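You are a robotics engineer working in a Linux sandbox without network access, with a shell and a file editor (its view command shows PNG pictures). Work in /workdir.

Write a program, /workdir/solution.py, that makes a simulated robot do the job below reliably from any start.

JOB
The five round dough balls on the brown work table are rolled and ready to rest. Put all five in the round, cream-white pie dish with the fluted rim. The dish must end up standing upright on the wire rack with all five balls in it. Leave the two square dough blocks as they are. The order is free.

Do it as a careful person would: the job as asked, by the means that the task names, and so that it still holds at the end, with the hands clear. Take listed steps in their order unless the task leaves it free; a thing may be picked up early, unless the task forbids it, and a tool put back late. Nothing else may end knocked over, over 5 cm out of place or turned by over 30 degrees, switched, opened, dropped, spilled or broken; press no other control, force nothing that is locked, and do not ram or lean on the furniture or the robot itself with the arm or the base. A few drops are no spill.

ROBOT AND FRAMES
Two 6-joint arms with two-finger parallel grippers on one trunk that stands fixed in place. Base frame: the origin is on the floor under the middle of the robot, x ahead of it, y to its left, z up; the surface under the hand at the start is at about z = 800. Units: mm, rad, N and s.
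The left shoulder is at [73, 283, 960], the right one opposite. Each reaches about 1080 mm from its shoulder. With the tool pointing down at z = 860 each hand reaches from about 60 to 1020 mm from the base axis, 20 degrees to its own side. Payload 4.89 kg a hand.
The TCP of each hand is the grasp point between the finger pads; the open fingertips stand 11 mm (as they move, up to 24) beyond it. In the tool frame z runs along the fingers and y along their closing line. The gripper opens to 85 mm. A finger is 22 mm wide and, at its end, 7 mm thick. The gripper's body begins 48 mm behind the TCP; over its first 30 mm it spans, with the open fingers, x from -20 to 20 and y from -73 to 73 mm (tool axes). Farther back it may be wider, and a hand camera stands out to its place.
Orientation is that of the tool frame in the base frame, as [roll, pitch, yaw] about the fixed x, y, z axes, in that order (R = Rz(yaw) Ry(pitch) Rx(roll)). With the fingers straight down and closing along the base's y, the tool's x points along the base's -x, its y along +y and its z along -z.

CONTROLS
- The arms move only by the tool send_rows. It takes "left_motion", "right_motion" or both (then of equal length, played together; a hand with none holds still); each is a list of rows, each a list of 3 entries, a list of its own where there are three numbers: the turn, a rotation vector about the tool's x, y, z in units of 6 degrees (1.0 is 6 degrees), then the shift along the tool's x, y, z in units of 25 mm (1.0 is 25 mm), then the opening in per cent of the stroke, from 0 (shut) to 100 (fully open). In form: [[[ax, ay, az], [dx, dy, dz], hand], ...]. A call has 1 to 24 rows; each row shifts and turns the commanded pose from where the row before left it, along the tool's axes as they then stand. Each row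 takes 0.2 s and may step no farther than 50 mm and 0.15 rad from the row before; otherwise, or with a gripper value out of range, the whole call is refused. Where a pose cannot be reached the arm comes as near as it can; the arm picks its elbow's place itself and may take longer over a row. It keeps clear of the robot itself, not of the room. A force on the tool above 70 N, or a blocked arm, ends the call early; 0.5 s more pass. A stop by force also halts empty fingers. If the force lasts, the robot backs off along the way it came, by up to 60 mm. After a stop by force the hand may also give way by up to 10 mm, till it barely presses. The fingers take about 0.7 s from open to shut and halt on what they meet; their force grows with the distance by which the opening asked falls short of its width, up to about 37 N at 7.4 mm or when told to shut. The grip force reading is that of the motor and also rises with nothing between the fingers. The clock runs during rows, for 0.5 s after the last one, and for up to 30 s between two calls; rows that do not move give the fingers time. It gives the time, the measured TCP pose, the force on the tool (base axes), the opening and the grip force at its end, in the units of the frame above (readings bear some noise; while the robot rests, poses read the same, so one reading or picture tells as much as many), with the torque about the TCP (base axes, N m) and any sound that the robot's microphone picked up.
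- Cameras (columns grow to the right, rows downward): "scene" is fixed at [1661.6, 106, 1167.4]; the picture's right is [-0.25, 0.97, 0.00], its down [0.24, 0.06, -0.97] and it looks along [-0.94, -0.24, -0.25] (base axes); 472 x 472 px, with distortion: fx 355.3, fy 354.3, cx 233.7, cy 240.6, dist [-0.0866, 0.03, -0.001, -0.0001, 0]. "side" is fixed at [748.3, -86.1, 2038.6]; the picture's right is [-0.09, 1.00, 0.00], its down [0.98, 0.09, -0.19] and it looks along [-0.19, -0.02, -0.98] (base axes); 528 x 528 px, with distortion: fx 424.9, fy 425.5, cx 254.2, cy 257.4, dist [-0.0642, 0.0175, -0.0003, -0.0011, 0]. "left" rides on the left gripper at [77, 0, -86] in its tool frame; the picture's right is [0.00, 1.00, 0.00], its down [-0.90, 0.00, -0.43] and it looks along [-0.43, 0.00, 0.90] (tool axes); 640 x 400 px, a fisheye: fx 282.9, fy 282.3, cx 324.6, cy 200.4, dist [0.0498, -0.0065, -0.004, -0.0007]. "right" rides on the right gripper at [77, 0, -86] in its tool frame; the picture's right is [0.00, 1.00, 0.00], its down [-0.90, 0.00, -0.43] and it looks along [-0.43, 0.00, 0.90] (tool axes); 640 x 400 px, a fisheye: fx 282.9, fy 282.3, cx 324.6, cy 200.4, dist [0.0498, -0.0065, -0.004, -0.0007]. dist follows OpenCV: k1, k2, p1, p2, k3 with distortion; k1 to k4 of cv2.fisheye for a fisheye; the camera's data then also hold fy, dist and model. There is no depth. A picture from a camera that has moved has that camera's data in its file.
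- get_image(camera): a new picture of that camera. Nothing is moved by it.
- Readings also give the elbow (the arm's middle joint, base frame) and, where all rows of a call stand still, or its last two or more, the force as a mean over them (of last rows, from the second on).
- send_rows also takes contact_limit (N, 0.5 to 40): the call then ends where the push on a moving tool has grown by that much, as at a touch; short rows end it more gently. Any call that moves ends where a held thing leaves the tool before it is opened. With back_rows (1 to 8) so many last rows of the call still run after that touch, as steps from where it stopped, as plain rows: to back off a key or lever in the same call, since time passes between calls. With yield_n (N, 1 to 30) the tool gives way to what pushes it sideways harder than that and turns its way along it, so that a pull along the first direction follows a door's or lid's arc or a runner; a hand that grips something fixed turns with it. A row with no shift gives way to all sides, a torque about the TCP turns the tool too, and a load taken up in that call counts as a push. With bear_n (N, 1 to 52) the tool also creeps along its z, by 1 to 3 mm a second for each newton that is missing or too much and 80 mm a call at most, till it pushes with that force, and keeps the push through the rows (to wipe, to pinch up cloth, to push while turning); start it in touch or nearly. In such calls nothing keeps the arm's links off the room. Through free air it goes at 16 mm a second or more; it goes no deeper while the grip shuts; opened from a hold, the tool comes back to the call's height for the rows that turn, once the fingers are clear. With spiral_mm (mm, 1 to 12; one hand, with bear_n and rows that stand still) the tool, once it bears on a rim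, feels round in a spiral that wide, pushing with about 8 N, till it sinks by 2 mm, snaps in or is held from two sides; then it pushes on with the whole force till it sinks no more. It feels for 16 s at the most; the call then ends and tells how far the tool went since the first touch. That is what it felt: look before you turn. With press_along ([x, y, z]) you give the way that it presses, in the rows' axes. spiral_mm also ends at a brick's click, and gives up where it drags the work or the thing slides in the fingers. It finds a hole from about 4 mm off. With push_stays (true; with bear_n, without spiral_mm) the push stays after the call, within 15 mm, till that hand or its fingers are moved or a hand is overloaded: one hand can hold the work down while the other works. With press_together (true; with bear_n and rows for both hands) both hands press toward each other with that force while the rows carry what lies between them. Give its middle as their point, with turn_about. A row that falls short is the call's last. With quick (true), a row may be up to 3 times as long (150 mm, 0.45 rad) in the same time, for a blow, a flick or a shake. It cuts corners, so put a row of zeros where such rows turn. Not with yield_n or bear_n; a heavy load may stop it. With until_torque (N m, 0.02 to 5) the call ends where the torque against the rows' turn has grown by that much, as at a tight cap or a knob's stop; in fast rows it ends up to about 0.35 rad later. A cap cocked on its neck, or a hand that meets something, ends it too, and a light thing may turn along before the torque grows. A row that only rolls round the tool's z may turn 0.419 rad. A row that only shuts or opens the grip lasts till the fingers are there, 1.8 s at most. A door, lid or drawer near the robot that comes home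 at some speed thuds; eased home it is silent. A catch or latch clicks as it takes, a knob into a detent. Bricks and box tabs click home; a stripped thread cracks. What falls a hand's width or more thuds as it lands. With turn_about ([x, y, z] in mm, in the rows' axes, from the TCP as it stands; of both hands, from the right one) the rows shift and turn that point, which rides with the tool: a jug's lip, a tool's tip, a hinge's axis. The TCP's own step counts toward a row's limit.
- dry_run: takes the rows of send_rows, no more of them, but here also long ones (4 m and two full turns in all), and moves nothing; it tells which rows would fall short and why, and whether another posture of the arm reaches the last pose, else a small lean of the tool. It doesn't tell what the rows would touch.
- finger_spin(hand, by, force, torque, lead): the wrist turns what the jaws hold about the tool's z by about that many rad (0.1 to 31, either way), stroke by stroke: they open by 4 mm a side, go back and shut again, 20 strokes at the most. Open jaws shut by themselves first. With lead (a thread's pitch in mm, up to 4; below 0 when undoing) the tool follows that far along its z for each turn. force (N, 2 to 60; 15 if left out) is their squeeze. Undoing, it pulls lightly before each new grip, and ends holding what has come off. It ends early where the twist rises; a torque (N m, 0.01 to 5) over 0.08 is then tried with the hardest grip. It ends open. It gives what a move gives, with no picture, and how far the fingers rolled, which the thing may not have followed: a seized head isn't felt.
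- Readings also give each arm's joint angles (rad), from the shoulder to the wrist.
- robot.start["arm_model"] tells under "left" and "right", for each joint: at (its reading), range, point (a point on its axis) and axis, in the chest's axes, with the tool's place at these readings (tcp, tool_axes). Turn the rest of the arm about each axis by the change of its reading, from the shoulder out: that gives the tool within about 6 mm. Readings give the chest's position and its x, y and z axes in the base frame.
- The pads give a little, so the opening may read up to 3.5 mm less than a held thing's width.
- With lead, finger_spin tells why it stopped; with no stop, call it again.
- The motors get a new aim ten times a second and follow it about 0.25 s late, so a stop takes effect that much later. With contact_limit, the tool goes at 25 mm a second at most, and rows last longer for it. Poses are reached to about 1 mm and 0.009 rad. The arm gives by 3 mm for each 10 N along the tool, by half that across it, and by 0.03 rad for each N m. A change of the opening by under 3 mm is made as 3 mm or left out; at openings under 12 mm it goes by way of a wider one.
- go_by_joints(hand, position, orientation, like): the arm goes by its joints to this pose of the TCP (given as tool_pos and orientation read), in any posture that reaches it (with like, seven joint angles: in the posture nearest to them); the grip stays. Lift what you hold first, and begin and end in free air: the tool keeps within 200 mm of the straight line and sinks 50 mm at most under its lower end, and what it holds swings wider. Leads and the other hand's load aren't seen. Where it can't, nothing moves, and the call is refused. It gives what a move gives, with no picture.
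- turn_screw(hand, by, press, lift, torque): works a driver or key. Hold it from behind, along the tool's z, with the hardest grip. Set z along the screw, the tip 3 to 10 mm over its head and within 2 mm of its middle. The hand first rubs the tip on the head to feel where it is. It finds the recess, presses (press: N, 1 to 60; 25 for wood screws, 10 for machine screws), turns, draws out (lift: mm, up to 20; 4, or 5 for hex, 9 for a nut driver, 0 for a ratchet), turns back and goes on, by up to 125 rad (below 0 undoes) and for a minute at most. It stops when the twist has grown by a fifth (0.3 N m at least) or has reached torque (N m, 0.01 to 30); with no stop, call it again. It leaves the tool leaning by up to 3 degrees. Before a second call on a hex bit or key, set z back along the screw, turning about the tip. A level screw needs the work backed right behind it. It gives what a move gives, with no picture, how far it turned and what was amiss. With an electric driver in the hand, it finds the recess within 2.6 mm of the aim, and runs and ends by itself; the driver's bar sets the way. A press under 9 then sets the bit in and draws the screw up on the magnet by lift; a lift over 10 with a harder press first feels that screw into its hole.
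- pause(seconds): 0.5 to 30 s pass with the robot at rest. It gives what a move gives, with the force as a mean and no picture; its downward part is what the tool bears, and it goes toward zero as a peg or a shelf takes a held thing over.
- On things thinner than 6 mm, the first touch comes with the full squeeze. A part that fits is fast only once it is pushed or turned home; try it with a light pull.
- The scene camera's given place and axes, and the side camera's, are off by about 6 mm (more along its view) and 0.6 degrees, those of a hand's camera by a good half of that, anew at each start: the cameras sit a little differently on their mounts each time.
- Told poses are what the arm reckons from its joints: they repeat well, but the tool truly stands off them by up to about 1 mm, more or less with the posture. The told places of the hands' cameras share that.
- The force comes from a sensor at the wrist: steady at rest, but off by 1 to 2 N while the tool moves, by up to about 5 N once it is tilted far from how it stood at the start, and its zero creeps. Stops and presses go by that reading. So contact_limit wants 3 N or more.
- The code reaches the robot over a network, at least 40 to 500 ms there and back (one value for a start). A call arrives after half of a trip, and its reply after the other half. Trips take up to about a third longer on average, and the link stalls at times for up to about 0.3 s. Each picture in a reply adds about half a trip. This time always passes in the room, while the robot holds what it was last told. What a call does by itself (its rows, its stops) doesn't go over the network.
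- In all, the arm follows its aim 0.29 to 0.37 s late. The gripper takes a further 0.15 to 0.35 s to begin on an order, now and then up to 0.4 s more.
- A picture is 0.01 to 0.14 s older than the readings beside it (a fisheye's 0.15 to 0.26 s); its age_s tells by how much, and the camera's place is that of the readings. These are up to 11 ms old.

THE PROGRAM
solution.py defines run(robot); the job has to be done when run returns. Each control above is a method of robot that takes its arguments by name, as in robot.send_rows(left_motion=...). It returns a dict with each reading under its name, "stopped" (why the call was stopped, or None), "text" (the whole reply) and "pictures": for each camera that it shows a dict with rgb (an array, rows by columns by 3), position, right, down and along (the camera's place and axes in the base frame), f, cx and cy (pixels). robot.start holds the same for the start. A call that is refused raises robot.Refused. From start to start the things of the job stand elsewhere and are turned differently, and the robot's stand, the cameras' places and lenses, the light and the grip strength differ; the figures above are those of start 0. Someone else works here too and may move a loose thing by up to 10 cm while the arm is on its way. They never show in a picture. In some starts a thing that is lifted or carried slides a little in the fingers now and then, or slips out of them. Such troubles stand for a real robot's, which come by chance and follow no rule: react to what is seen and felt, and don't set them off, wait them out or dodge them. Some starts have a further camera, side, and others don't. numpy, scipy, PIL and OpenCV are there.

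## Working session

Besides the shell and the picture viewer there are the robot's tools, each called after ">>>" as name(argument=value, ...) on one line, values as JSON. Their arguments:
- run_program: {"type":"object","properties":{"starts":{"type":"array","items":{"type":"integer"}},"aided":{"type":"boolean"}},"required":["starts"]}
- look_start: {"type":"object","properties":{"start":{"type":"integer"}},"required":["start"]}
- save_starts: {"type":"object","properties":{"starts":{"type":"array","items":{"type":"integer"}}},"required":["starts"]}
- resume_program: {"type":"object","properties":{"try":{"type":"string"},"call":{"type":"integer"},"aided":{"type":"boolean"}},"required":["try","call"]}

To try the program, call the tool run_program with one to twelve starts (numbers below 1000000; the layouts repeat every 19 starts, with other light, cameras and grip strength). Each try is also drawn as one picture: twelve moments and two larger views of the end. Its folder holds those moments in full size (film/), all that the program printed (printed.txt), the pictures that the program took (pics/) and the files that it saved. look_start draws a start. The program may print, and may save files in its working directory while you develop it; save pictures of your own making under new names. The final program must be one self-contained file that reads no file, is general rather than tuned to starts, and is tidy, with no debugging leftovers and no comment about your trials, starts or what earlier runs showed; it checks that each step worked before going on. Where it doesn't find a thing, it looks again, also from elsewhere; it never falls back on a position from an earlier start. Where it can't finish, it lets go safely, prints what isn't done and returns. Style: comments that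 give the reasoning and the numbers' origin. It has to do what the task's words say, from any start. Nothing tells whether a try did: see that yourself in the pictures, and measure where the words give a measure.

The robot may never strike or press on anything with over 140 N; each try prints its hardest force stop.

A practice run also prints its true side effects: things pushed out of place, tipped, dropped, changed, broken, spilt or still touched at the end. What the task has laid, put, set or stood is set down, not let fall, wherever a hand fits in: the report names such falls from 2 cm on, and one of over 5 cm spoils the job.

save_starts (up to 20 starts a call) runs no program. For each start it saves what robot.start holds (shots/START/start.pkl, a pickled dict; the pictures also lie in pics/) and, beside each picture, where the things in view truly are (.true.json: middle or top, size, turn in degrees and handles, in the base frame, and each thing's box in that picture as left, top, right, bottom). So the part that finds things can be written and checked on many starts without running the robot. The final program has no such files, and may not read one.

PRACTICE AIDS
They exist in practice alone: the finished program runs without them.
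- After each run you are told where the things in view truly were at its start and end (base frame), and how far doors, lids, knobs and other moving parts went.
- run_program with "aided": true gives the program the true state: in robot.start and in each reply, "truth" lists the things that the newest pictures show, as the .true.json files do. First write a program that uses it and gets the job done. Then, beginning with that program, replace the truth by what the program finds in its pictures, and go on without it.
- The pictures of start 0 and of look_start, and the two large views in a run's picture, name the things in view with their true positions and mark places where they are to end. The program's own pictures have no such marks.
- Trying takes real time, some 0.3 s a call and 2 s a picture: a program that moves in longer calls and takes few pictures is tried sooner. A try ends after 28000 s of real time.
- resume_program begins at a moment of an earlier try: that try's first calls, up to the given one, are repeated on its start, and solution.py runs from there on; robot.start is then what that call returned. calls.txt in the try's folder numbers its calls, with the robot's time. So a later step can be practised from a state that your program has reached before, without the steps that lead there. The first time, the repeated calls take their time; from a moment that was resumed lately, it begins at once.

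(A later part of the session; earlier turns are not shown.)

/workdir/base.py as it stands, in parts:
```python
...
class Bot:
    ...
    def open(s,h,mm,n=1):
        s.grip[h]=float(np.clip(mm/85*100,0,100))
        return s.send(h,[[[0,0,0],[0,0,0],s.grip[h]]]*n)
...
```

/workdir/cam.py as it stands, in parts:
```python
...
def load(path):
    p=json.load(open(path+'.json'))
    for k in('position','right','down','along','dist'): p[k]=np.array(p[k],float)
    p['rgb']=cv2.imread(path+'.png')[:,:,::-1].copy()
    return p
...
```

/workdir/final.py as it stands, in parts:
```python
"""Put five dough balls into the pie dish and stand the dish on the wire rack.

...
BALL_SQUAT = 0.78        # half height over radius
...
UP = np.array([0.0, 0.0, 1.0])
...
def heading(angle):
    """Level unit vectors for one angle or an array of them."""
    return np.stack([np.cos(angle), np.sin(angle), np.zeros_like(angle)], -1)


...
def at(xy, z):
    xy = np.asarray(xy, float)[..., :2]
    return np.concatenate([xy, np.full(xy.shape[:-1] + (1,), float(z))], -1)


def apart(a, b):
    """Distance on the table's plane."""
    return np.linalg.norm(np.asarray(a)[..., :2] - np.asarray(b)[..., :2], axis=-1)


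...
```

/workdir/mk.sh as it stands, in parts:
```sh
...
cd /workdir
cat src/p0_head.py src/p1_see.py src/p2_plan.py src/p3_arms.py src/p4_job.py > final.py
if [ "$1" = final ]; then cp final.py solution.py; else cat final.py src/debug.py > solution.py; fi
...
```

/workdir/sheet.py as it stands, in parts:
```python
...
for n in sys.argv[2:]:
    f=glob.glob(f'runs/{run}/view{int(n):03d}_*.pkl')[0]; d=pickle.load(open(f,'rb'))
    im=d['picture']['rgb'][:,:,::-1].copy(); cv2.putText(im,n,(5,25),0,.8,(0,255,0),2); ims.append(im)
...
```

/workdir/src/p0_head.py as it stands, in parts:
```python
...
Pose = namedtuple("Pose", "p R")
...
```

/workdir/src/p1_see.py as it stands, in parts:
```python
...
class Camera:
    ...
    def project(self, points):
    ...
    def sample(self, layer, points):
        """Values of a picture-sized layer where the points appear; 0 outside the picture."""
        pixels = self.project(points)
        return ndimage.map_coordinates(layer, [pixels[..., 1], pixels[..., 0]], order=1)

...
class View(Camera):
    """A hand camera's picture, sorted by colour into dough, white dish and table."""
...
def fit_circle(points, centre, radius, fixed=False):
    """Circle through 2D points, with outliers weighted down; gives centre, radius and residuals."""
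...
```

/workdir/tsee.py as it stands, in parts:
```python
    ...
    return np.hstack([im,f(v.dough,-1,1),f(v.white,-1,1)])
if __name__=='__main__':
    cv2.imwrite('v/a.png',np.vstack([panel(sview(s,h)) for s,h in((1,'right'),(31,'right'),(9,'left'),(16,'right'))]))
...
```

```bash
cd /workdir && cat > tv.py <<'E'
import pickle,glob,sys
exec(open('src/p0_head.py').read()+open('src/p1_see.py').read())
def lv(run,n):
    f=glob.glob(f'runs/{run}/view{int(n):03d}_*.pkl')[0]; return lf(f)
def lf(f):
    d=pickle.load(open(f,'rb')); v=View(d['picture'],Pose(d['p'],d['R']),d['opening'],d['mount']); v.truth=d['truth']; v.opening=d['opening']; return v
def panel(v,t=''):
    im=v.picture['rgb'][:,:,::-1].copy(); cv2.putText(im,t,(5,25),0,.7,(0,255,0),2)
    f=lambda a,lo,hi:cv2.applyColorMap(np.clip((a-lo)/(hi-lo)*255,0,255).astype(np.uint8),cv2.COLORMAP_TURBO)
    d=f(v.dough,-1,1); d[v.seen<.5]//=2
    return np.hstack([im,d])
if __name__=='__main__':
    ims=[panel(lv(*a.split(':')),a) for a in sys.argv[1:]]
    if len(ims)%2: ims.append(ims[0]*0)
    im=np.vstack([np.hstack(ims[i:i+2]) for i in range(0,len(ims),2)])
    cv2.imwrite('v/a.png',cv2.resize(im,None,fx=.75,fy=.75,interpolation=cv2.INTER_AREA))
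E
python3 tv.py 009_start1:203 009_start2:141 009_start2:143 009_start4:103 009_start4:87 009_start5:145 009_start15:241 009_start3:149
```

```text
(no output)
```

View /workdir/v/a.png

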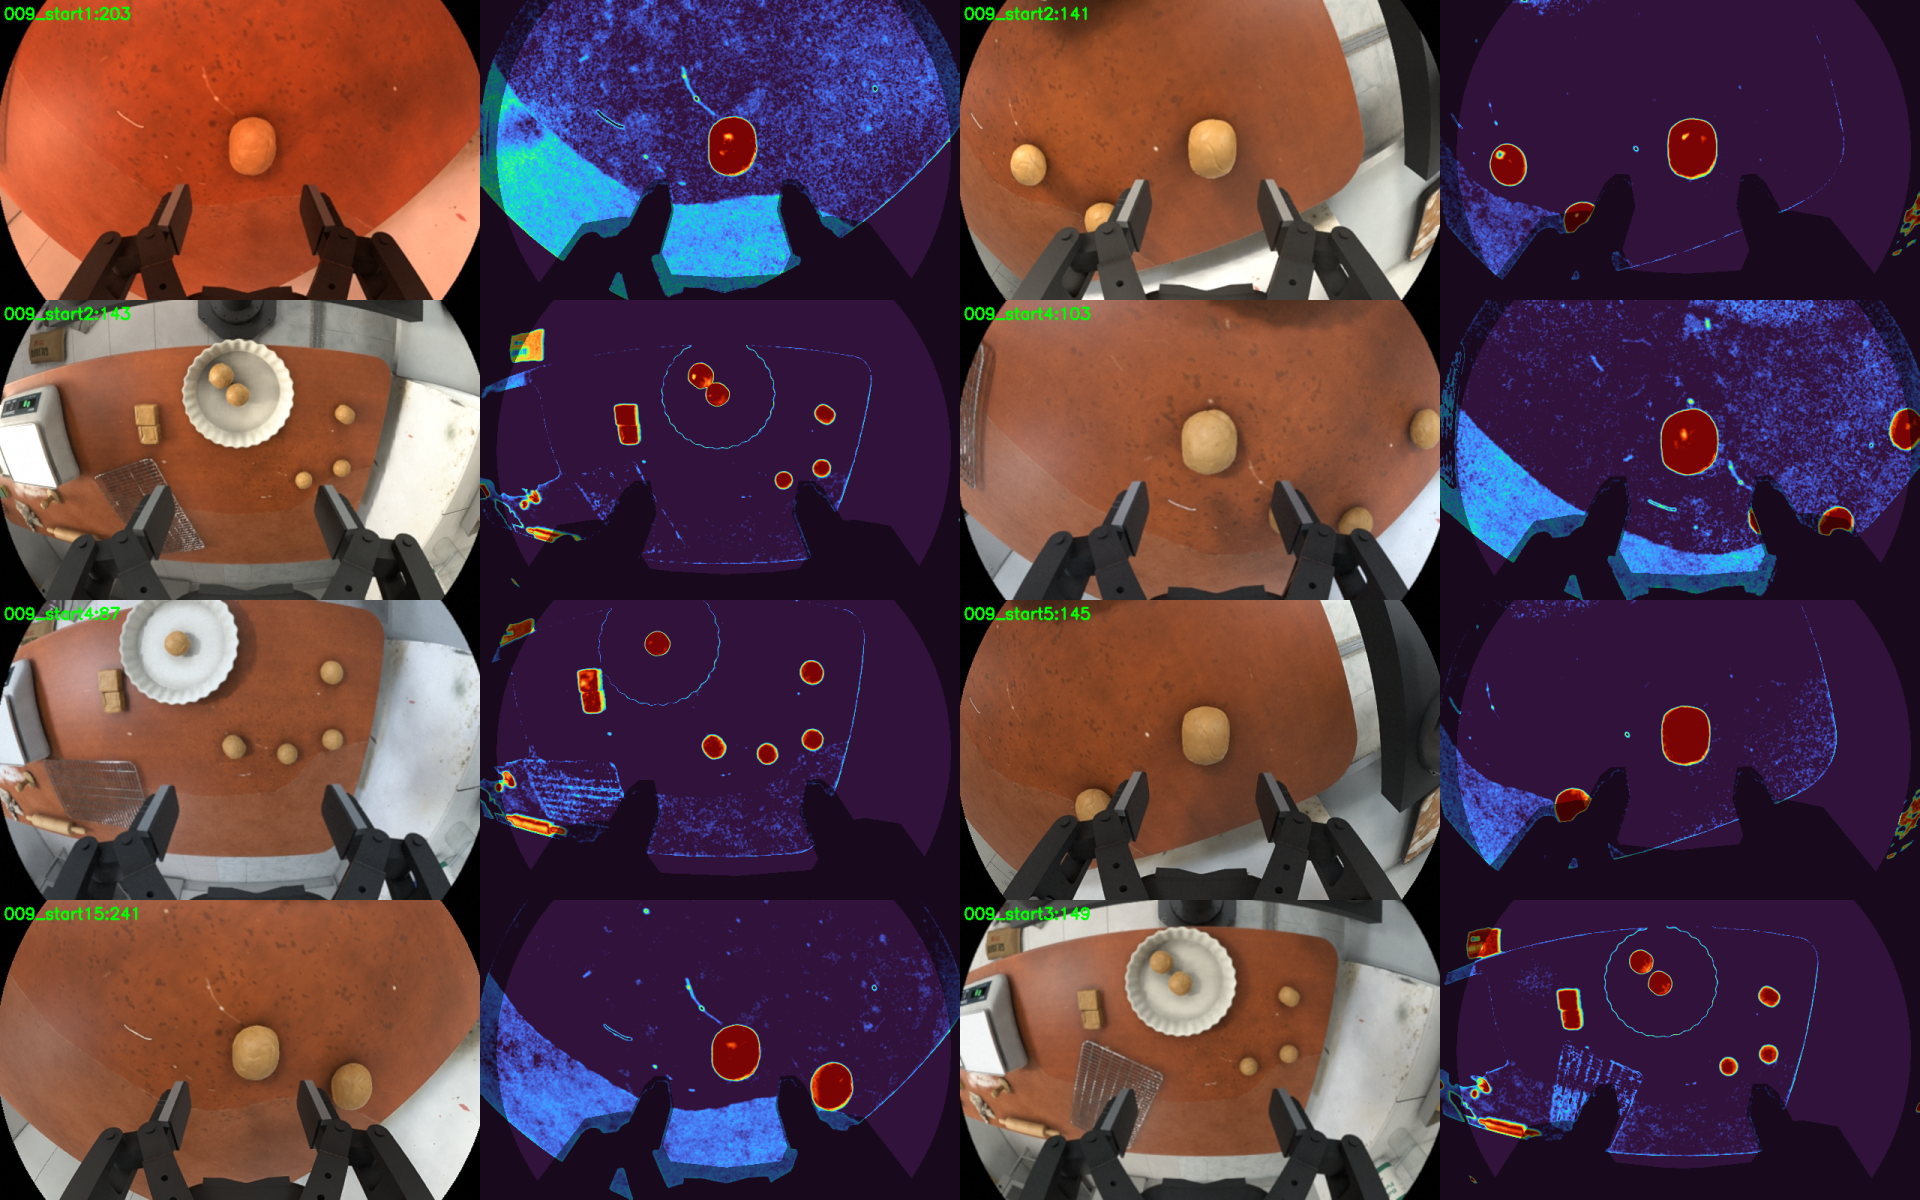

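```bash
cd /workdir && for s in 1 2 3 4 5 6 7 8 15 16; do echo "== $s: $(grep SETBACK runs/009_start$s/printed.txt | sort | uniq -c | tr '\n' ';' | tr -s ' ') stops: $(grep -c STOP runs/009_start$s/printed.txt)"; done; for s in 1 2; do grep -m1 -B22 SETBACK runs/009_start$s/printed.txt | cut -c1-130; done
```

```text
== 1:  8 SETBACK a ball is no longer where it was; 2 SETBACK the dish is no longer under the ball; stops: 0
== 2:  2 SETBACK a ball is no longer where it was; 9 SETBACK only 4 balls are to be seen; 1 SETBACK the ball isn't in the hand; stops: 1
== 3:  3 SETBACK a ball is no longer where it was; 8 SETBACK only 4 balls are to be seen; 1 SETBACK the ball isn't in the hand; stops: 1
== 4:  11 SETBACK a ball is no longer where it was; 1 SETBACK the ball isn't in the hand; 1 SETBACK the dish is no longer under the ball; stops: 1
== 5:  7 SETBACK a ball is no longer where it was; 2 SETBACK only 4 balls are to be seen; 2 SETBACK the dish is no longer under the ball; stops: 0
== 6:  9 SETBACK a ball is no longer where it was; 1 SETBACK the ball isn't in the hand; stops: 1
== 7:  stops: 0
== 8:  1 SETBACK a move was stopped: an arm fell short; stops: 0
== 15:  8 SETBACK a ball doesn't stay in one place; 3 SETBACK the dish is no longer under the ball; stops: 0
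== 16:  7 SETBACK a ball doesn't stay in one place; 5 SETBACK the dish is no longer under the ball; stops: 0
      truth dough ball [474.0, -18.0, 826.0] None None
   [46] t=81.7 R n4 p(474.1 -19.0 831.3) F(1.1 1.2 0.1) T(-0.15 0.14 0.01) o57.7 g0.0 
   [47] t=83.5 R n5 p(474.1 -18.8 899.5) F(0.0 1.0 -0.7) T(-0.13 -0.02 -0.03) o85.1 g0.0 
   [48] t=86.8 R n13 p(399.1 40.1 1239.7) F(0.8 1.5 -0.7) T(-0.22 0.09 0.00) o85.1 g0.0 
   [49] pic right aim err [-0.9  0.1 -0.3] 0.003
      dish [422.6 -59.2 851.5] [424.  -60.6 845. ]
   [50] t=91.3 R n16 p(665.0 164.7 908.8) F(-0.6 0.3 0.0) T(-0.05 -0.14 0.01) o65.2 g0.0 
   [51] pic right aim err [-1.2  0.8 -1.2] 0.0068
   [52] t=94.0 R n8 p(665.5 164.0 823.9) F(0.4 0.4 0.2) T(-0.06 0.05 0.02) o65.2 g0.0 
   [53] pic right aim err [-1.   0.4 -1.1] 0.0061
      close [666.5 163.6 819. ] [-1.  -1.6 -1.6] 49.9 50.1
   [54] t=96.1 R n4 p(665.6 164.0 824.1) F(0.6 0.1 0.6) T(-0.04 0.05 0.02) o43.7 g0.8 
   [55] t=97.7 R n4 p(665.6 163.9 882.6) F(-0.6 -0.2 -1.1) T(0.01 -0.11 -0.02) o43.1 g0.2 
      truth dough ball [666.0, 166.0, 873.0] None None
   [56] pic right aim err [-0.9  0.3 -0.4] 0.0052
   [57] t=102.5 R n19 p(381.4 -11.5 882.7) F(0.6 0.6 -0.5) T(-0.07 0.07 -0.02) o43.1 g0.6 
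      truth dough ball [382.0, -12.0, 872.0] None None
   [58] pic right aim err [-1.5  0.1 -0.3] 0.0075
   [59] pic right aim err [-1.5  0.1 -0.3] 0.0075
   [60] t=107.5 R n19 p(665.3 163.6 882.0) F(0.1 0.9 -0.8) T(-0.14 -0.01 0.00) o43.1 g0.0 
   [61] t=109.4 R n6 p(665.5 163.4 825.0) F(0.0 -0.1 1.1) T(-0.02 -0.01 0.00) o43.7 g0.3 
   [62] t=111.4 R n4 p(665.5 163.4 824.6) F(0.2 0.2 0.2) T(-0.03 0.02 0.00) o56.3 g0.1 
SETBACK the dish is no longer under the ball
      truth dough ball [372.0, -21.0, 868.0] None None
   [30] pic right aim err [-0.7 -0.5  0. ] 0.0027
      dish [419.8  21.5 845. ] [419.8  21.5 845. ]
   [31] t=50.5 R n5 p(370.8 -19.2 832.8) F(0.0 0.1 1.3) T(-0.02 -0.08 0.01) o51.6 g0.8 
      truth dough ball [372.0, -18.0, 827.0] None None
   [32] t=52.2 R n4 p(370.9 -19.2 831.9) F(0.2 0.2 0.3) T(-0.04 0.01 0.01) o64.5 g0.0 
      truth dough ball [375.0, -16.0, 827.0] None None
   [33] t=54.0 R n5 p(370.4 -19.5 899.9) F(0.1 0.5 -0.7) T(-0.09 0.01 0.00) o85.2 g0.0 
   [34] t=57.1 R n12 p(399.8 40.0 1239.7) F(0.7 0.5 0.7) T(-0.08 0.09 -0.02) o85.2 g0.0 
   [35] pic right aim err [-0.2  0.  -0.3] 0.0041
      dish [418.7  20.8 852.7] [420.2  20.5 845. ]
   [36] t=61.2 R n15 p(460.8 299.2 909.2) F(-0.2 0.4 0.6) T(-0.06 -0.03 0.00) o65.1 g0.1 
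   [37] pic right aim err [-0.5  0.  -0.8] 0.0036
   [38] t=63.8 R n8 p(462.8 302.9 824.4) F(-0.5 0.7 1.4) T(-0.10 -0.09 0.00) o65.1 g0.0 
   [39] pic right aim err [-0.3  0.  -0.6] 0.0042
      close [463.1 302.9 819. ] [-1.2 -1.9 -1.9] 52.0 52.0
   [40] t=65.7 R n4 p(462.8 303.0 824.9) F(-0.5 1.1 1.2) T(-0.16 -0.08 0.01) o44.7 g0.0 STOP stopped in row 4 (right hand): the he
      text: clock: 65.7 | left_tool_pos: [329.7, 299.6, 1239.2] | left_orientation: [-3.141, 0.0, 3.141] | left_force: [-0.6, 0.7,
   [41] t=67.3 R n4 p(463.1 303.3 883.1) F(-1.0 0.8 0.7) T(-0.10 -0.14 -0.01) o44.7 g0.1 
   [42] pic right aim err [-0.   0.4  0.1] 0.0047
   [43] pic right aim err [-0.   0.4  0.1] 0.0047
   [44] t=69.4 R n4 p(463.2 303.4 883.1) F(-0.9 1.2 0.7) T(-0.16 -0.13 -0.01) o57.9 g0.0 
SETBACK the ball isn't in the hand
```

```bash
cd /workdir && for s in 2 3 4 6; do grep -B3 -A5 STOP runs/009_start$s/printed.txt | grep -v "text:\|pic right" | cut -c1-260; done; grep -h "stopped" runs/009_start2/calls.txt | head; for s in 4 5 15 16; do grep -m1 -B8 "no longer under" runs/009_start$s/printed.txt | grep pic | head -1 | cut -c1-20; done
```

```text
   [38] t=63.8 R n8 p(462.8 302.9 824.4) F(-0.5 0.7 1.4) T(-0.10 -0.09 0.00) o65.1 g0.0 
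      close [463.1 302.9 819. ] [-1.2 -1.9 -1.9] 52.0 52.0
   [40] t=65.7 R n4 p(462.8 303.0 824.9) F(-0.5 1.1 1.2) T(-0.16 -0.08 0.01) o44.7 g0.0 STOP stopped in row 4 (right hand): the held thing left the tool; the commanded pose is now the measured one
   [41] t=67.3 R n4 p(463.1 303.3 883.1) F(-1.0 0.8 0.7) T(-0.10 -0.14 -0.01) o44.7 g0.1 
   [44] t=69.4 R n4 p(463.2 303.4 883.1) F(-0.9 1.2 0.7) T(-0.16 -0.13 -0.01) o57.9 g0.0 
   [38] t=71.0 R n8 p(414.5 253.7 824.3) F(-0.1 0.2 0.0) T(-0.02 -0.03 0.02) o65.1 g0.1 
      close [414.2 253.2 819. ] [-1.2 -1.2 -1.4] 52.9 52.0
   [40] t=73.3 R n4 p(414.5 254.0 825.0) F(-0.4 0.1 -0.4) T(0.00 -0.05 0.02) o44.9 g0.0 STOP stopped in row 4 (right hand): the held thing left the tool; the commanded pose is now the measured one
   [41] t=75.0 R n4 p(414.3 252.5 883.1) F(1.2 -0.3 -0.6) T(0.03 0.17 -0.01) o44.9 g0.1 
   [44] t=77.8 R n4 p(414.1 252.7 882.8) F(1.3 -0.4 -0.7) T(0.05 0.18 -0.01) o58.0 g0.0 
   [24] t=41.0 R n8 p(696.3 32.0 823.7) F(0.1 -0.5 0.3) T(0.06 0.03 0.00) o72.5 g0.1 
      close [696.6  32.  819. ] [-0.8 -0.5 -0.8] 58.6 57.9
   [26] t=42.9 R n4 p(696.3 32.0 823.9) F(-0.2 -0.3 0.3) T(0.04 -0.01 0.00) o50.8 g0.0 STOP stopped in row 4 (right hand): the held thing left the tool; the commanded pose is now the measured one
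   [27] t=44.6 R n5 p(696.2 31.7 883.2) F(0.1 -0.6 0.1) T(0.09 0.03 -0.02) o50.8 g0.1 
   [30] t=46.7 R n4 p(696.2 31.6 883.2) F(-0.1 -0.4 0.1) T(0.05 0.00 -0.02) o64.0 g0.0 
   [52] t=95.0 R n8 p(665.6 112.4 824.5) F(-0.8 0.1 -0.6) T(-0.02 -0.10 0.01) o67.2 g0.2 
      close [665.6 112.4 819. ] [-1.4 -0.7 -1.2] 49.6 49.9
   [54] t=97.1 R n4 p(665.6 112.4 825.0) F(-0.6 0.3 -0.4) T(-0.05 -0.08 0.02) o42.7 g0.0 STOP stopped in row 4 (right hand): the held thing left the tool; the commanded pose is now the measured one
   [55] t=98.8 R n4 p(665.9 112.6 882.6) F(-0.4 0.0 -0.7) T(0.01 -0.04 -0.02) o42.7 g0.1 
   [58] t=101.7 R n4 p(665.8 112.5 882.4) F(-0.4 -0.2 -0.7) T(0.04 -0.05 -0.01) o56.0 g0.0 
   [44] pic right ai
   [56] pic right ai
   [56] pic right ai
   [30] pic right ai
```

```bash
cd /workdir && python3 - <<'E'
import re,glob
for s in (1,2,3,4,5,6,7,8,15,16):
    L=open(f'runs/009_start{s}/printed.txt').read().split('\n')
    for i,l in enumerate(L):
        if l.strip().startswith('close'):
            w=l.split()[-2:]; seq=[]
            t0=None
            for m in L[i+1:i+22]:
                g=re.search(r't=([\d.]+) R n(\d+) p\(\S+ \S+ (\S+)\) F\(\S+ \S+ (\S+)\).* o([\d.]+) g([\d.]+)',m)
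                if g:
                    if seq and float(g[5])>float(w[1]): break
                    t0=t0 or float(g[1]); z=float(g[3])
                    seq.append(f"| t{float(g[1])-t0:.0f} o{g[5]} g{g[6]}"+(' STOP' if 'STOP' in m else ''))
                b=re.search(r'truth dough ball \[\S+ \S+ (\S+)\]',m)
                if b and seq: seq.append(f"d{float(b[1])-z:.0f}")
            print(s,l.split(']')[0].split('[')[1][:11],w[1],' '.join(seq))
E
```

```text
1 652.2 -46.  56.0 | t0 o49.3 g0.3 | t2 o49.3 g0.6 d-9 | t5 o49.3 g0.6 d-12 | t7 o49.3 g0.1 d-6
1 646.8  32.4 57.3 | t0 o50.4 g0.4 | t2 o50.4 g0.1 d-7 | t5 o50.4 g0.2 d-14 | t7 o50.4 g0.8 d-5
1 463.1 253.6 51.9 | t0 o42.8 g1.2 | t2 o42.8 g0.7 d-8 | t5 o42.8 g0.6 d-9 | t7 o42.8 g0.2 d-7
1 666.5 163.6 50.1 | t0 o43.7 g0.8 | t2 o43.1 g0.2 d-10 | t6 o43.1 g0.6 d-11 | t11 o43.1 g0.0 | t13 o43.7 g0.3
1 665.5 163.1 47.7 | t0 o38.9 g0.9 | t2 o38.9 g0.9 | t6 o38.4 g0.5 | t11 o38.4 g0.4 | t13 o38.9 g1.3
1 627.1 277.  52.3 | t0 o45.6 g0.6 | t2 o45.1 g0.5 d-10 | t6 o45.1 g0.5 d-12 | t8 o45.6 g0.2 d-8
2 652.    3.9 56.5 | t0 o49.2 g0.2 | t2 o49.2 g0.3 d-9 | t5 o49.2 g0.5 d-11 | t6 o49.2 g1.2 d-5
2 646.2  81.7 58.3 | t0 o51.6 g0.8 | t2 o51.3 g0.2 d-9 | t5 o51.3 g0.1 d-15 | t7 o51.6 g0.8 d-6
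2 463.1 302.9 52.0 | t0 o44.7 g0.0 STOP | t2 o44.7 g0.1
3 597.2  31.7 58.5 | t0 o51.3 g0.6 | t2 o51.3 g0.5 d-9 | t5 o51.3 g0.2 d-13 | t7 o51.3 g0.4 d-6
3 603.  -45.7 56.8 | t0 o50.4 g0.7 | t2 o50.4 g0.3 d-11 | t5 o50.4 g0.1 d-15 | t8 o50.4 g0.2 d-5
3 414.2 253.2 52.0 | t0 o44.9 g0.0 STOP | t2 o44.9 g0.1
4 702.4 -45.6 56.4 | t0 o49.5 g0.5 | t2 o49.2 g0.3 d-9 | t5 o49.2 g0.4 d-11 | t7 o49.5 g0.4 d-5
4 696.6  32.  57.9 | t0 o50.8 g0.0 STOP | t2 o50.8 g0.1
4 696.9  31.9 52.7 | t0 o44.5 g1.7 | t2 o44.5 g0.5 d-6 | t5 o44.5 g0.6 d-8 | t10 o44.0 g0.1 d-9 | t11 o44.5 g0.9
5 601.1 -44.  56.4 | t0 o49.2 g0.0 | t2 o49.2 g0.5 d-9 | t4 o49.2 g0.1 d-11 | t6 o49.2 g0.3 d-5
5 595.3  33.1 57.4 | t0 o50.4 g1.0 | t2 o50.4 g0.5 d-9 | t5 o50.4 g0.1 d-13 | t7 o50.4 g0.5 d-5
5 614.9 164.7 49.8 | t0 o43.6 g0.6 | t2 o43.2 g0.1 d-9 | t5 o43.2 g0.3 d-11 | t7 o43.6 g0.9 d-8
5 411.7 254.5 51.6 | t0 o44.4 g1.4 | t2 o44.4 g0.1 d-7 | t5 o44.4 g1.1 d-8 | t8 o44.4 g0.1 | t10 o44.4 g0.9
5 410.8 255.2 48.7 | t0 o40.0 g1.1 | t2 o39.6 g0.6 | t5 o39.6 g0.1 | t8 o39.6 g0.7 | t10 o40.0 g0.9 d-6
6 645.8 -19.1 58.3 | t0 o51.4 g0.6 | t2 o51.1 g0.0 d-8 | t5 o51.1 g0.1 d-13 | t7 o51.4 g0.8 d-6
6 651.4 -96.5 56.5 | t0 o49.7 g0.2 | t2 o49.7 g0.1 d-8 | t5 o49.3 g0.3 d-11 | t8 o49.7 g1.0 d-5
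6 462.4 201.8 51.9 | t0 o43.0 g0.7 | t2 o43.0 g0.9 d-8 | t5 o42.7 g0.4 d-8 | t7 o43.0 g0.7 d-6
6 665.6 112.4 49.9 | t0 o42.7 g0.0 STOP | t2 o42.7 g0.1
6 626.4 226.1 52.0 | t0 o45.1 g0.8 | t2 o44.8 g0.4 d-9 | t7 o44.8 g0.4 d-10 | t9 o45.1 g0.2 d-6
7 652.6   3.5 56.5 | t0 o49.7 g0.5 | t2 o49.1 g0.1 d-8 | t6 o49.1 g0.2 d-11 | t8 o49.7 g0.4 d-6
7 646.9  81.1 57.7 | t0 o49.1 g0.8 | t2 o49.1 g0.4 d-8 | t5 o49.1 g0.2 d-11 | t8 o49.1 g0.4 d-5
7 463.9 302.  52.0 | t0 o45.5 g0.2 | t2 o45.2 g0.5 d-8 | t7 o45.2 g0.3 d-8 | t9 o45.5 g0.8 d-6
7 666.8 212.6 49.8 | t0 o41.1 g0.7 | t2 o40.8 g0.4 d-8 | t7 o40.8 g0.5 d-10 | t10 o41.1 g1.0 d-7
7 627.6 325.9 52.0 | t0 o45.2 g0.7 | t2 o45.2 g0.1 d-11 | t7 o45.2 g0.0 d-12 | t10 o45.2 g0.2 d-9
8 653.5 -46.3 55.7 | t0 o46.8 g1.6 | t2 o46.4 g0.2 d-7 | t5 o46.4 g0.3 d-10 | t7 o46.8 g0.2 d-6
8 647.3  31.1 57.1 | t0 o50.4 g0.3 | t2 o50.4 g0.3 d-8 | t6 o50.4 g0.3 d-14 | t8 o50.4 g0.2 d-6
8 667.2 162.5 49.5 | t0 o42.4 g0.3 | t2 o42.4 g1.2 d-10 | t6 o42.4 g0.2 d-11 | t8 o42.4 g0.9 d-8
8 464.8 252.8 51.5 | t0 o44.3 g0.3 | t2 o44.3 g0.3 d-8 | t8 o44.3 g0.5 d-9 | t10 o44.3 g0.9 d-7
8 628.3 276.3 51.8 | t0 o42.8 g1.1 | t2 o42.8 g0.6 d-7 | t7 o42.8 g0.1 d-9 | t10 o42.8 g0.8 d-7
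15 646.5 -19.5 57.9 | t0 o51.3 g0.5 | t2 o51.3 g0.1 d-8 | t5 o51.3 g0.0 d-13 | t6 o51.3 g0.8 d-5
15 651.8 -97.9 56.5 | t0 o49.8 g0.4 | t1 o49.0 g0.2 d-8 | t5 o49.0 g0.2 d-12 | t7 o49.8 g1.2 d-5
15 463.3 201.7 51.9 | t0 o42.9 g0.5 | t2 o42.9 g0.6 d-8 | t4 o42.9 g0.0 d-9 | t6 o42.9 g0.7 d-6
15 666.2 111.6 49.5 | t0 o40.7 g0.9 | t1 o40.3 g0.9 d-8 | t6 o40.3 g0.4 d-9 | t10 o40.3 g0.5 | t12 o40.7 g1.1
15 626.6 225.4 51.7 | t0 o42.9 g1.1 | t2 o42.9 g0.1 d-7 | t6 o42.9 g0.2 | t11 o42.9 g0.6 | t13 o42.9 g0.8
15 627.9 225.2 47.8 | t0 o39.1 g1.4 | t2 o38.8 g0.5 | t6 o38.8 g0.6 d-7 | t10 o38.8 g0.1 | t12 o38.8 g0.9
16 602.2 -96.9 56.5 | t0 o49.6 g0.7 | t2 o49.2 g0.8 d-8 | t5 o49.2 g0.4 d-12 | t8 o49.6 g0.9 d-6
16 596.3 -19.  57.5 | t0 o50.4 g0.0 | t2 o50.4 g0.4 d-8 | t6 o50.4 g0.0 d-15 | t11 o50.4 g0.0 d-56 d-57 | t13 o50.4 g0.1
16 413.1 202.  52.0 | t0 o43.2 g0.7 | t2 o42.8 g0.4 d-8 | t7 o42.8 g0.1 d-9 | t9 o43.2 g0.7 d-7
16 615.7 112.5 50.0 | t0 o43.2 g0.1 | t2 o43.2 g0.3 d-10 | t7 o43.2 g0.7 d-12 | t12 o43.2 g0.9 | t15 o43.2 g0.3
16 615.8 111.9 47.6 | t0 o40.8 g1.0 | t2 o40.4 g0.5 | t7 o40.4 g0.4 d-9 | t12 o40.4 g0.1 | t14 o40.8 g1.2
16 577.1 225.9 51.9 | t0 o43.2 g1.1 | t2 o42.8 g0.4 d-9 | t7 o42.8 g0.3 | t13 o42.8 g0.0 | t15 o43.2 g0.6
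16 578.2 225.9 47.7 | t0 o39.6 g0.9 | t2 o39.6 g0.4 | t7 o39.6 g0.8 | t13 o39.6 g0.8 | t15 o39.6 g0.6
```

```bash
cd /workdir && python3 - <<'E'
from tv import *
import re
ims=[]
for s in (1,4,5,15,16):
    L=open(f'runs/009_start{s}/printed.txt').read().split('\n'); k=0
    for i,l in enumerate(L):
        if 'no longer under' in l and k<(2 if s==16 else 1):
            n=[re.search(r'\[(\d+)\] pic',m) for m in L[:i]]; n=[m[1] for m in n if m][-1]; k+=1
            v=lv(f'009_start{s}',n); im=v.picture['rgb'][:,:,::-1].copy(); cv2.putText(im,f'{s}:{n}',(5,25),0,.7,(0,255,0),2)
            t=[t for t in v.truth if t['name']=='pie dish' and 'centre' in t][0]
            P=at(t['centre'],845)+126*heading(np.radians(np.arange(0,360,4)))
            for p,ok in zip(v.project(P),v.sample(v.seen,P)): cv2.circle(im,tuple(int(x) for x in p),1,(0,255,0) if ok>.9 else (0,0,255),-1)
            ims.append(im); print(s,n,np.mean(v.sample(v.seen,P)>.99))
cv2.imwrite('v/a.png',np.vstack([np.hstack(ims[i:i+3]) for i in (0,3)]))
E
```

```text
1 59 0.5111111111111111
4 45 0.4888888888888889
5 59 0.45555555555555555
15 59 0.5333333333333333
16 31 0.4777777777777778
16 61 0.5
```

View /workdir/v/a.png

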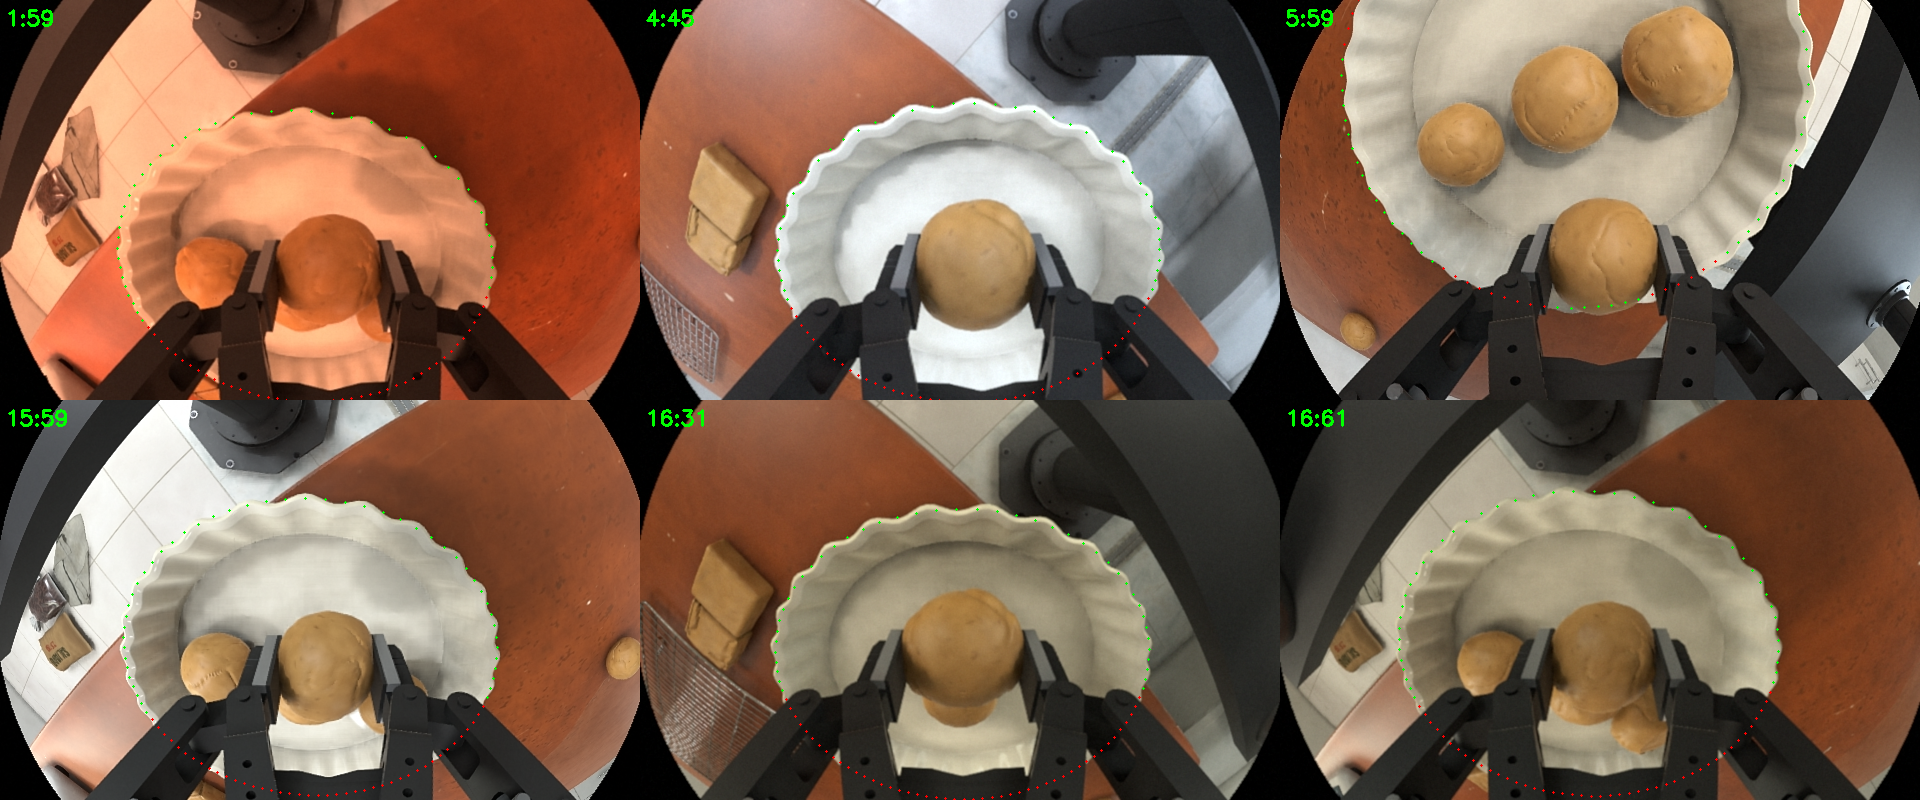

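```bash
cd /workdir && cat > feat.py <<'E'
from tv import *
from multiprocessing import Pool
def trace(view, guess):
    centre = np.array(guess, float)
    ang=np.radians(np.arange(0, 360, 5)); ways = heading(ang)[:, :2]
    radii = np.arange(8, 46, 0.5)
    for _ in range(3):
        sight = (centre - view.position) / np.linalg.norm(centre - view.position)
        across = np.cross(sight + [1e-6, 0, 0], UP); across /= np.linalg.norm(across)
        axes = np.array([across, np.cross(sight, across)])
        axes[1] *= np.sqrt(sight[2] ** 2 + BALL_SQUAT ** 2 * (1 - sight[2] ** 2))
        points = centre + (ways[:, None] * radii[:, None]) @ axes
        seen = view.sample(view.seen, points) > 0.99
        dough = view.sample(view.dough, points)
        outside = (ndimage.uniform_filter1d(dough, 3) < 0) & (radii > 16)
        ends = (outside | ~seen).argmax(1); rays = np.arange(len(ways))
        found = outside[rays, ends] & seen[rays, ends] & (dough[rays, np.maximum(ends - 5, 0)] > 0)
        if found.mean() < 0.3: return None
        edge = ways[found] * (radii[ends[found], None] - 0.25)
        middle, radius, residual = fit_circle(edge, np.zeros(2), np.median(radii[ends[found]]))
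        centre = centre + middle @ axes
    a=ang[found]; A=np.c_[np.ones(len(a)),np.cos(a),np.sin(a),np.cos(2*a),np.sin(2*a)]
    w=np.ones(len(a))
    for _ in range(5):
        c=np.linalg.solve((A.T*w)@A+np.eye(5)*1,(A.T*w)@residual); r2=residual-A@c; w=1/(1+(r2/2.5)**2)**2
    return found.mean(),radius,np.hypot(*c[3:]),np.percentile(abs(residual),80),np.percentile(abs(r2),80),np.median(abs(r2)),np.linalg.norm(centre-view.position),np.degrees(np.arccos(-sight[2])),seen[:,50].mean()
def one(f):
    v=lf(f); out=[]
    d=[t['centre'] for t in v.truth if t['name']=='pie dish' and 'centre' in t]
    for t in v.truth:
        if t['name'] in('dough ball','dough block') and t['centre'][2]<850 and apart(t['centre'],v.tool.p)>20:
            r=trace(v,at(t['centre'],max(819,t['centre'][2])))
            if r: out.append((2 if t['name']=='dough block' else int(t['centre'][2]>823),*r))
    return out
if __name__=='__main__':
    F=sorted(glob.glob('runs/009*/view*.pkl'))
    X=np.array(sum(Pool(2).map(one,F),[])); np.save('v/feat.npy',X)
E
time python3 feat.py; python3 - <<'E'
import numpy as np
X=np.load('/workdir/v/feat.npy'); np.set_printoptions(precision=2,suppress=True,linewidth=150)
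for name,m in(('steep<45',X[:,8]<45),('45-60',(X[:,8]>=45)&(X[:,8]<60))):
  for k,n in enumerate(('loose','in dish','block')):
    Y=X[m&(X[:,0]==k)&(X[:,9]>.95)]
    print(name,n,len(Y))
    if len(Y):
      for j,c in enumerate(('found','radius','h2','res80','r2_80','r2_med')): print('    ',c,np.percentile(Y[:,1+j],[0,1,5,50,95,99,100]))
E
```

```text
steep<45 loose 760
     found [1. 1. 1. 1. 1. 1. 1.]
     radius [22.13 22.44 23.35 25.98 27.93 28.67 29.05]
     h2 [0.05 0.31 0.43 1.05 3.18 3.47 3.59]
     res80 [0.28 0.42 0.55 1.16 7.21 8.86 9.85]
     r2_80 [0.25 0.28 0.32 0.49 0.98 1.19 1.31]
     r2_med [0.11 0.13 0.17 0.26 0.65 0.76 0.86]
steep<45 in dish 727
     found [0.56 0.74 0.83 1.   1.   1.   1.  ]
     radius [24.02 24.87 25.51 27.67 29.77 30.47 30.69]
     h2 [0.08 0.2  0.32 1.05 2.14 2.37 2.98]
     res80 [0.3  0.51 0.58 1.23 2.46 2.78 4.05]
     r2_80 [0.33 0.36 0.43 0.63 0.96 1.12 1.29]
     r2_med [0.12 0.19 0.21 0.34 0.56 0.67 0.81]
steep<45 block 20
     found [0.76 0.76 0.76 0.78 0.81 0.81 0.81]
     radius [27.82 28.31 30.31 31.16 31.86 32.13 32.19]
     h2 [0.93 0.94 0.99 1.36 1.71 1.75 1.76]
     res80 [3.2  3.38 4.11 4.74 6.68 6.89 6.95]
     r2_80 [2.64 2.75 3.21 3.65 5.69 5.7  5.7 ]
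     r2_med [1.25 1.27 1.34 1.56 1.76 1.8  1.81]
45-60 loose 72
     found [0.93 0.93 1.   1.   1.   1.   1.  ]
     radius [25.25 25.31 25.56 26.66 27.28 27.5  27.5 ]
     h2 [0.26 0.32 0.4  0.92 1.15 1.19 1.2 ]
     res80 [0.31 0.46 0.53 1.   1.26 1.36 1.38]
     r2_80 [0.25 0.26 0.28 0.41 0.65 0.71 0.79]
     r2_med [0.13 0.13 0.16 0.22 0.34 0.36 0.38]
45-60 in dish 21
     found [0.57 0.59 0.65 0.82 1.   1.   1.  ]
     radius [24.24 24.36 24.85 26.88 28.75 29.46 29.63]
     h2 [0.03 0.05 0.12 0.79 1.83 2.01 2.06]
     res80 [0.31 0.37 0.6  1.21 2.38 2.4  2.4 ]
     r2_80 [0.38 0.38 0.39 0.71 1.75 2.04 2.11]
     r2_med [0.13 0.14 0.2  0.36 0.61 0.67 0.69]
45-60 block 15
     found [0.69 0.7  0.71 0.75 0.86 0.9  0.92]
     radius [27.95 28.14 28.89 31.84 32.7  32.73 32.74]
     h2 [0.25 0.25 0.25 1.09 1.68 1.77 1.8 ]
     res80 [ 2.59  2.61  2.67  3.68  9.59 10.56 10.8 ]
     r2_80 [ 2.22  2.23  2.24  3.38  8.63  9.76 10.04]
     r2_med [1.2  1.21 1.26 1.56 2.24 2.59 2.68]
real	0m9.519s
user	0m15.262s
sys	0m3.241s
```

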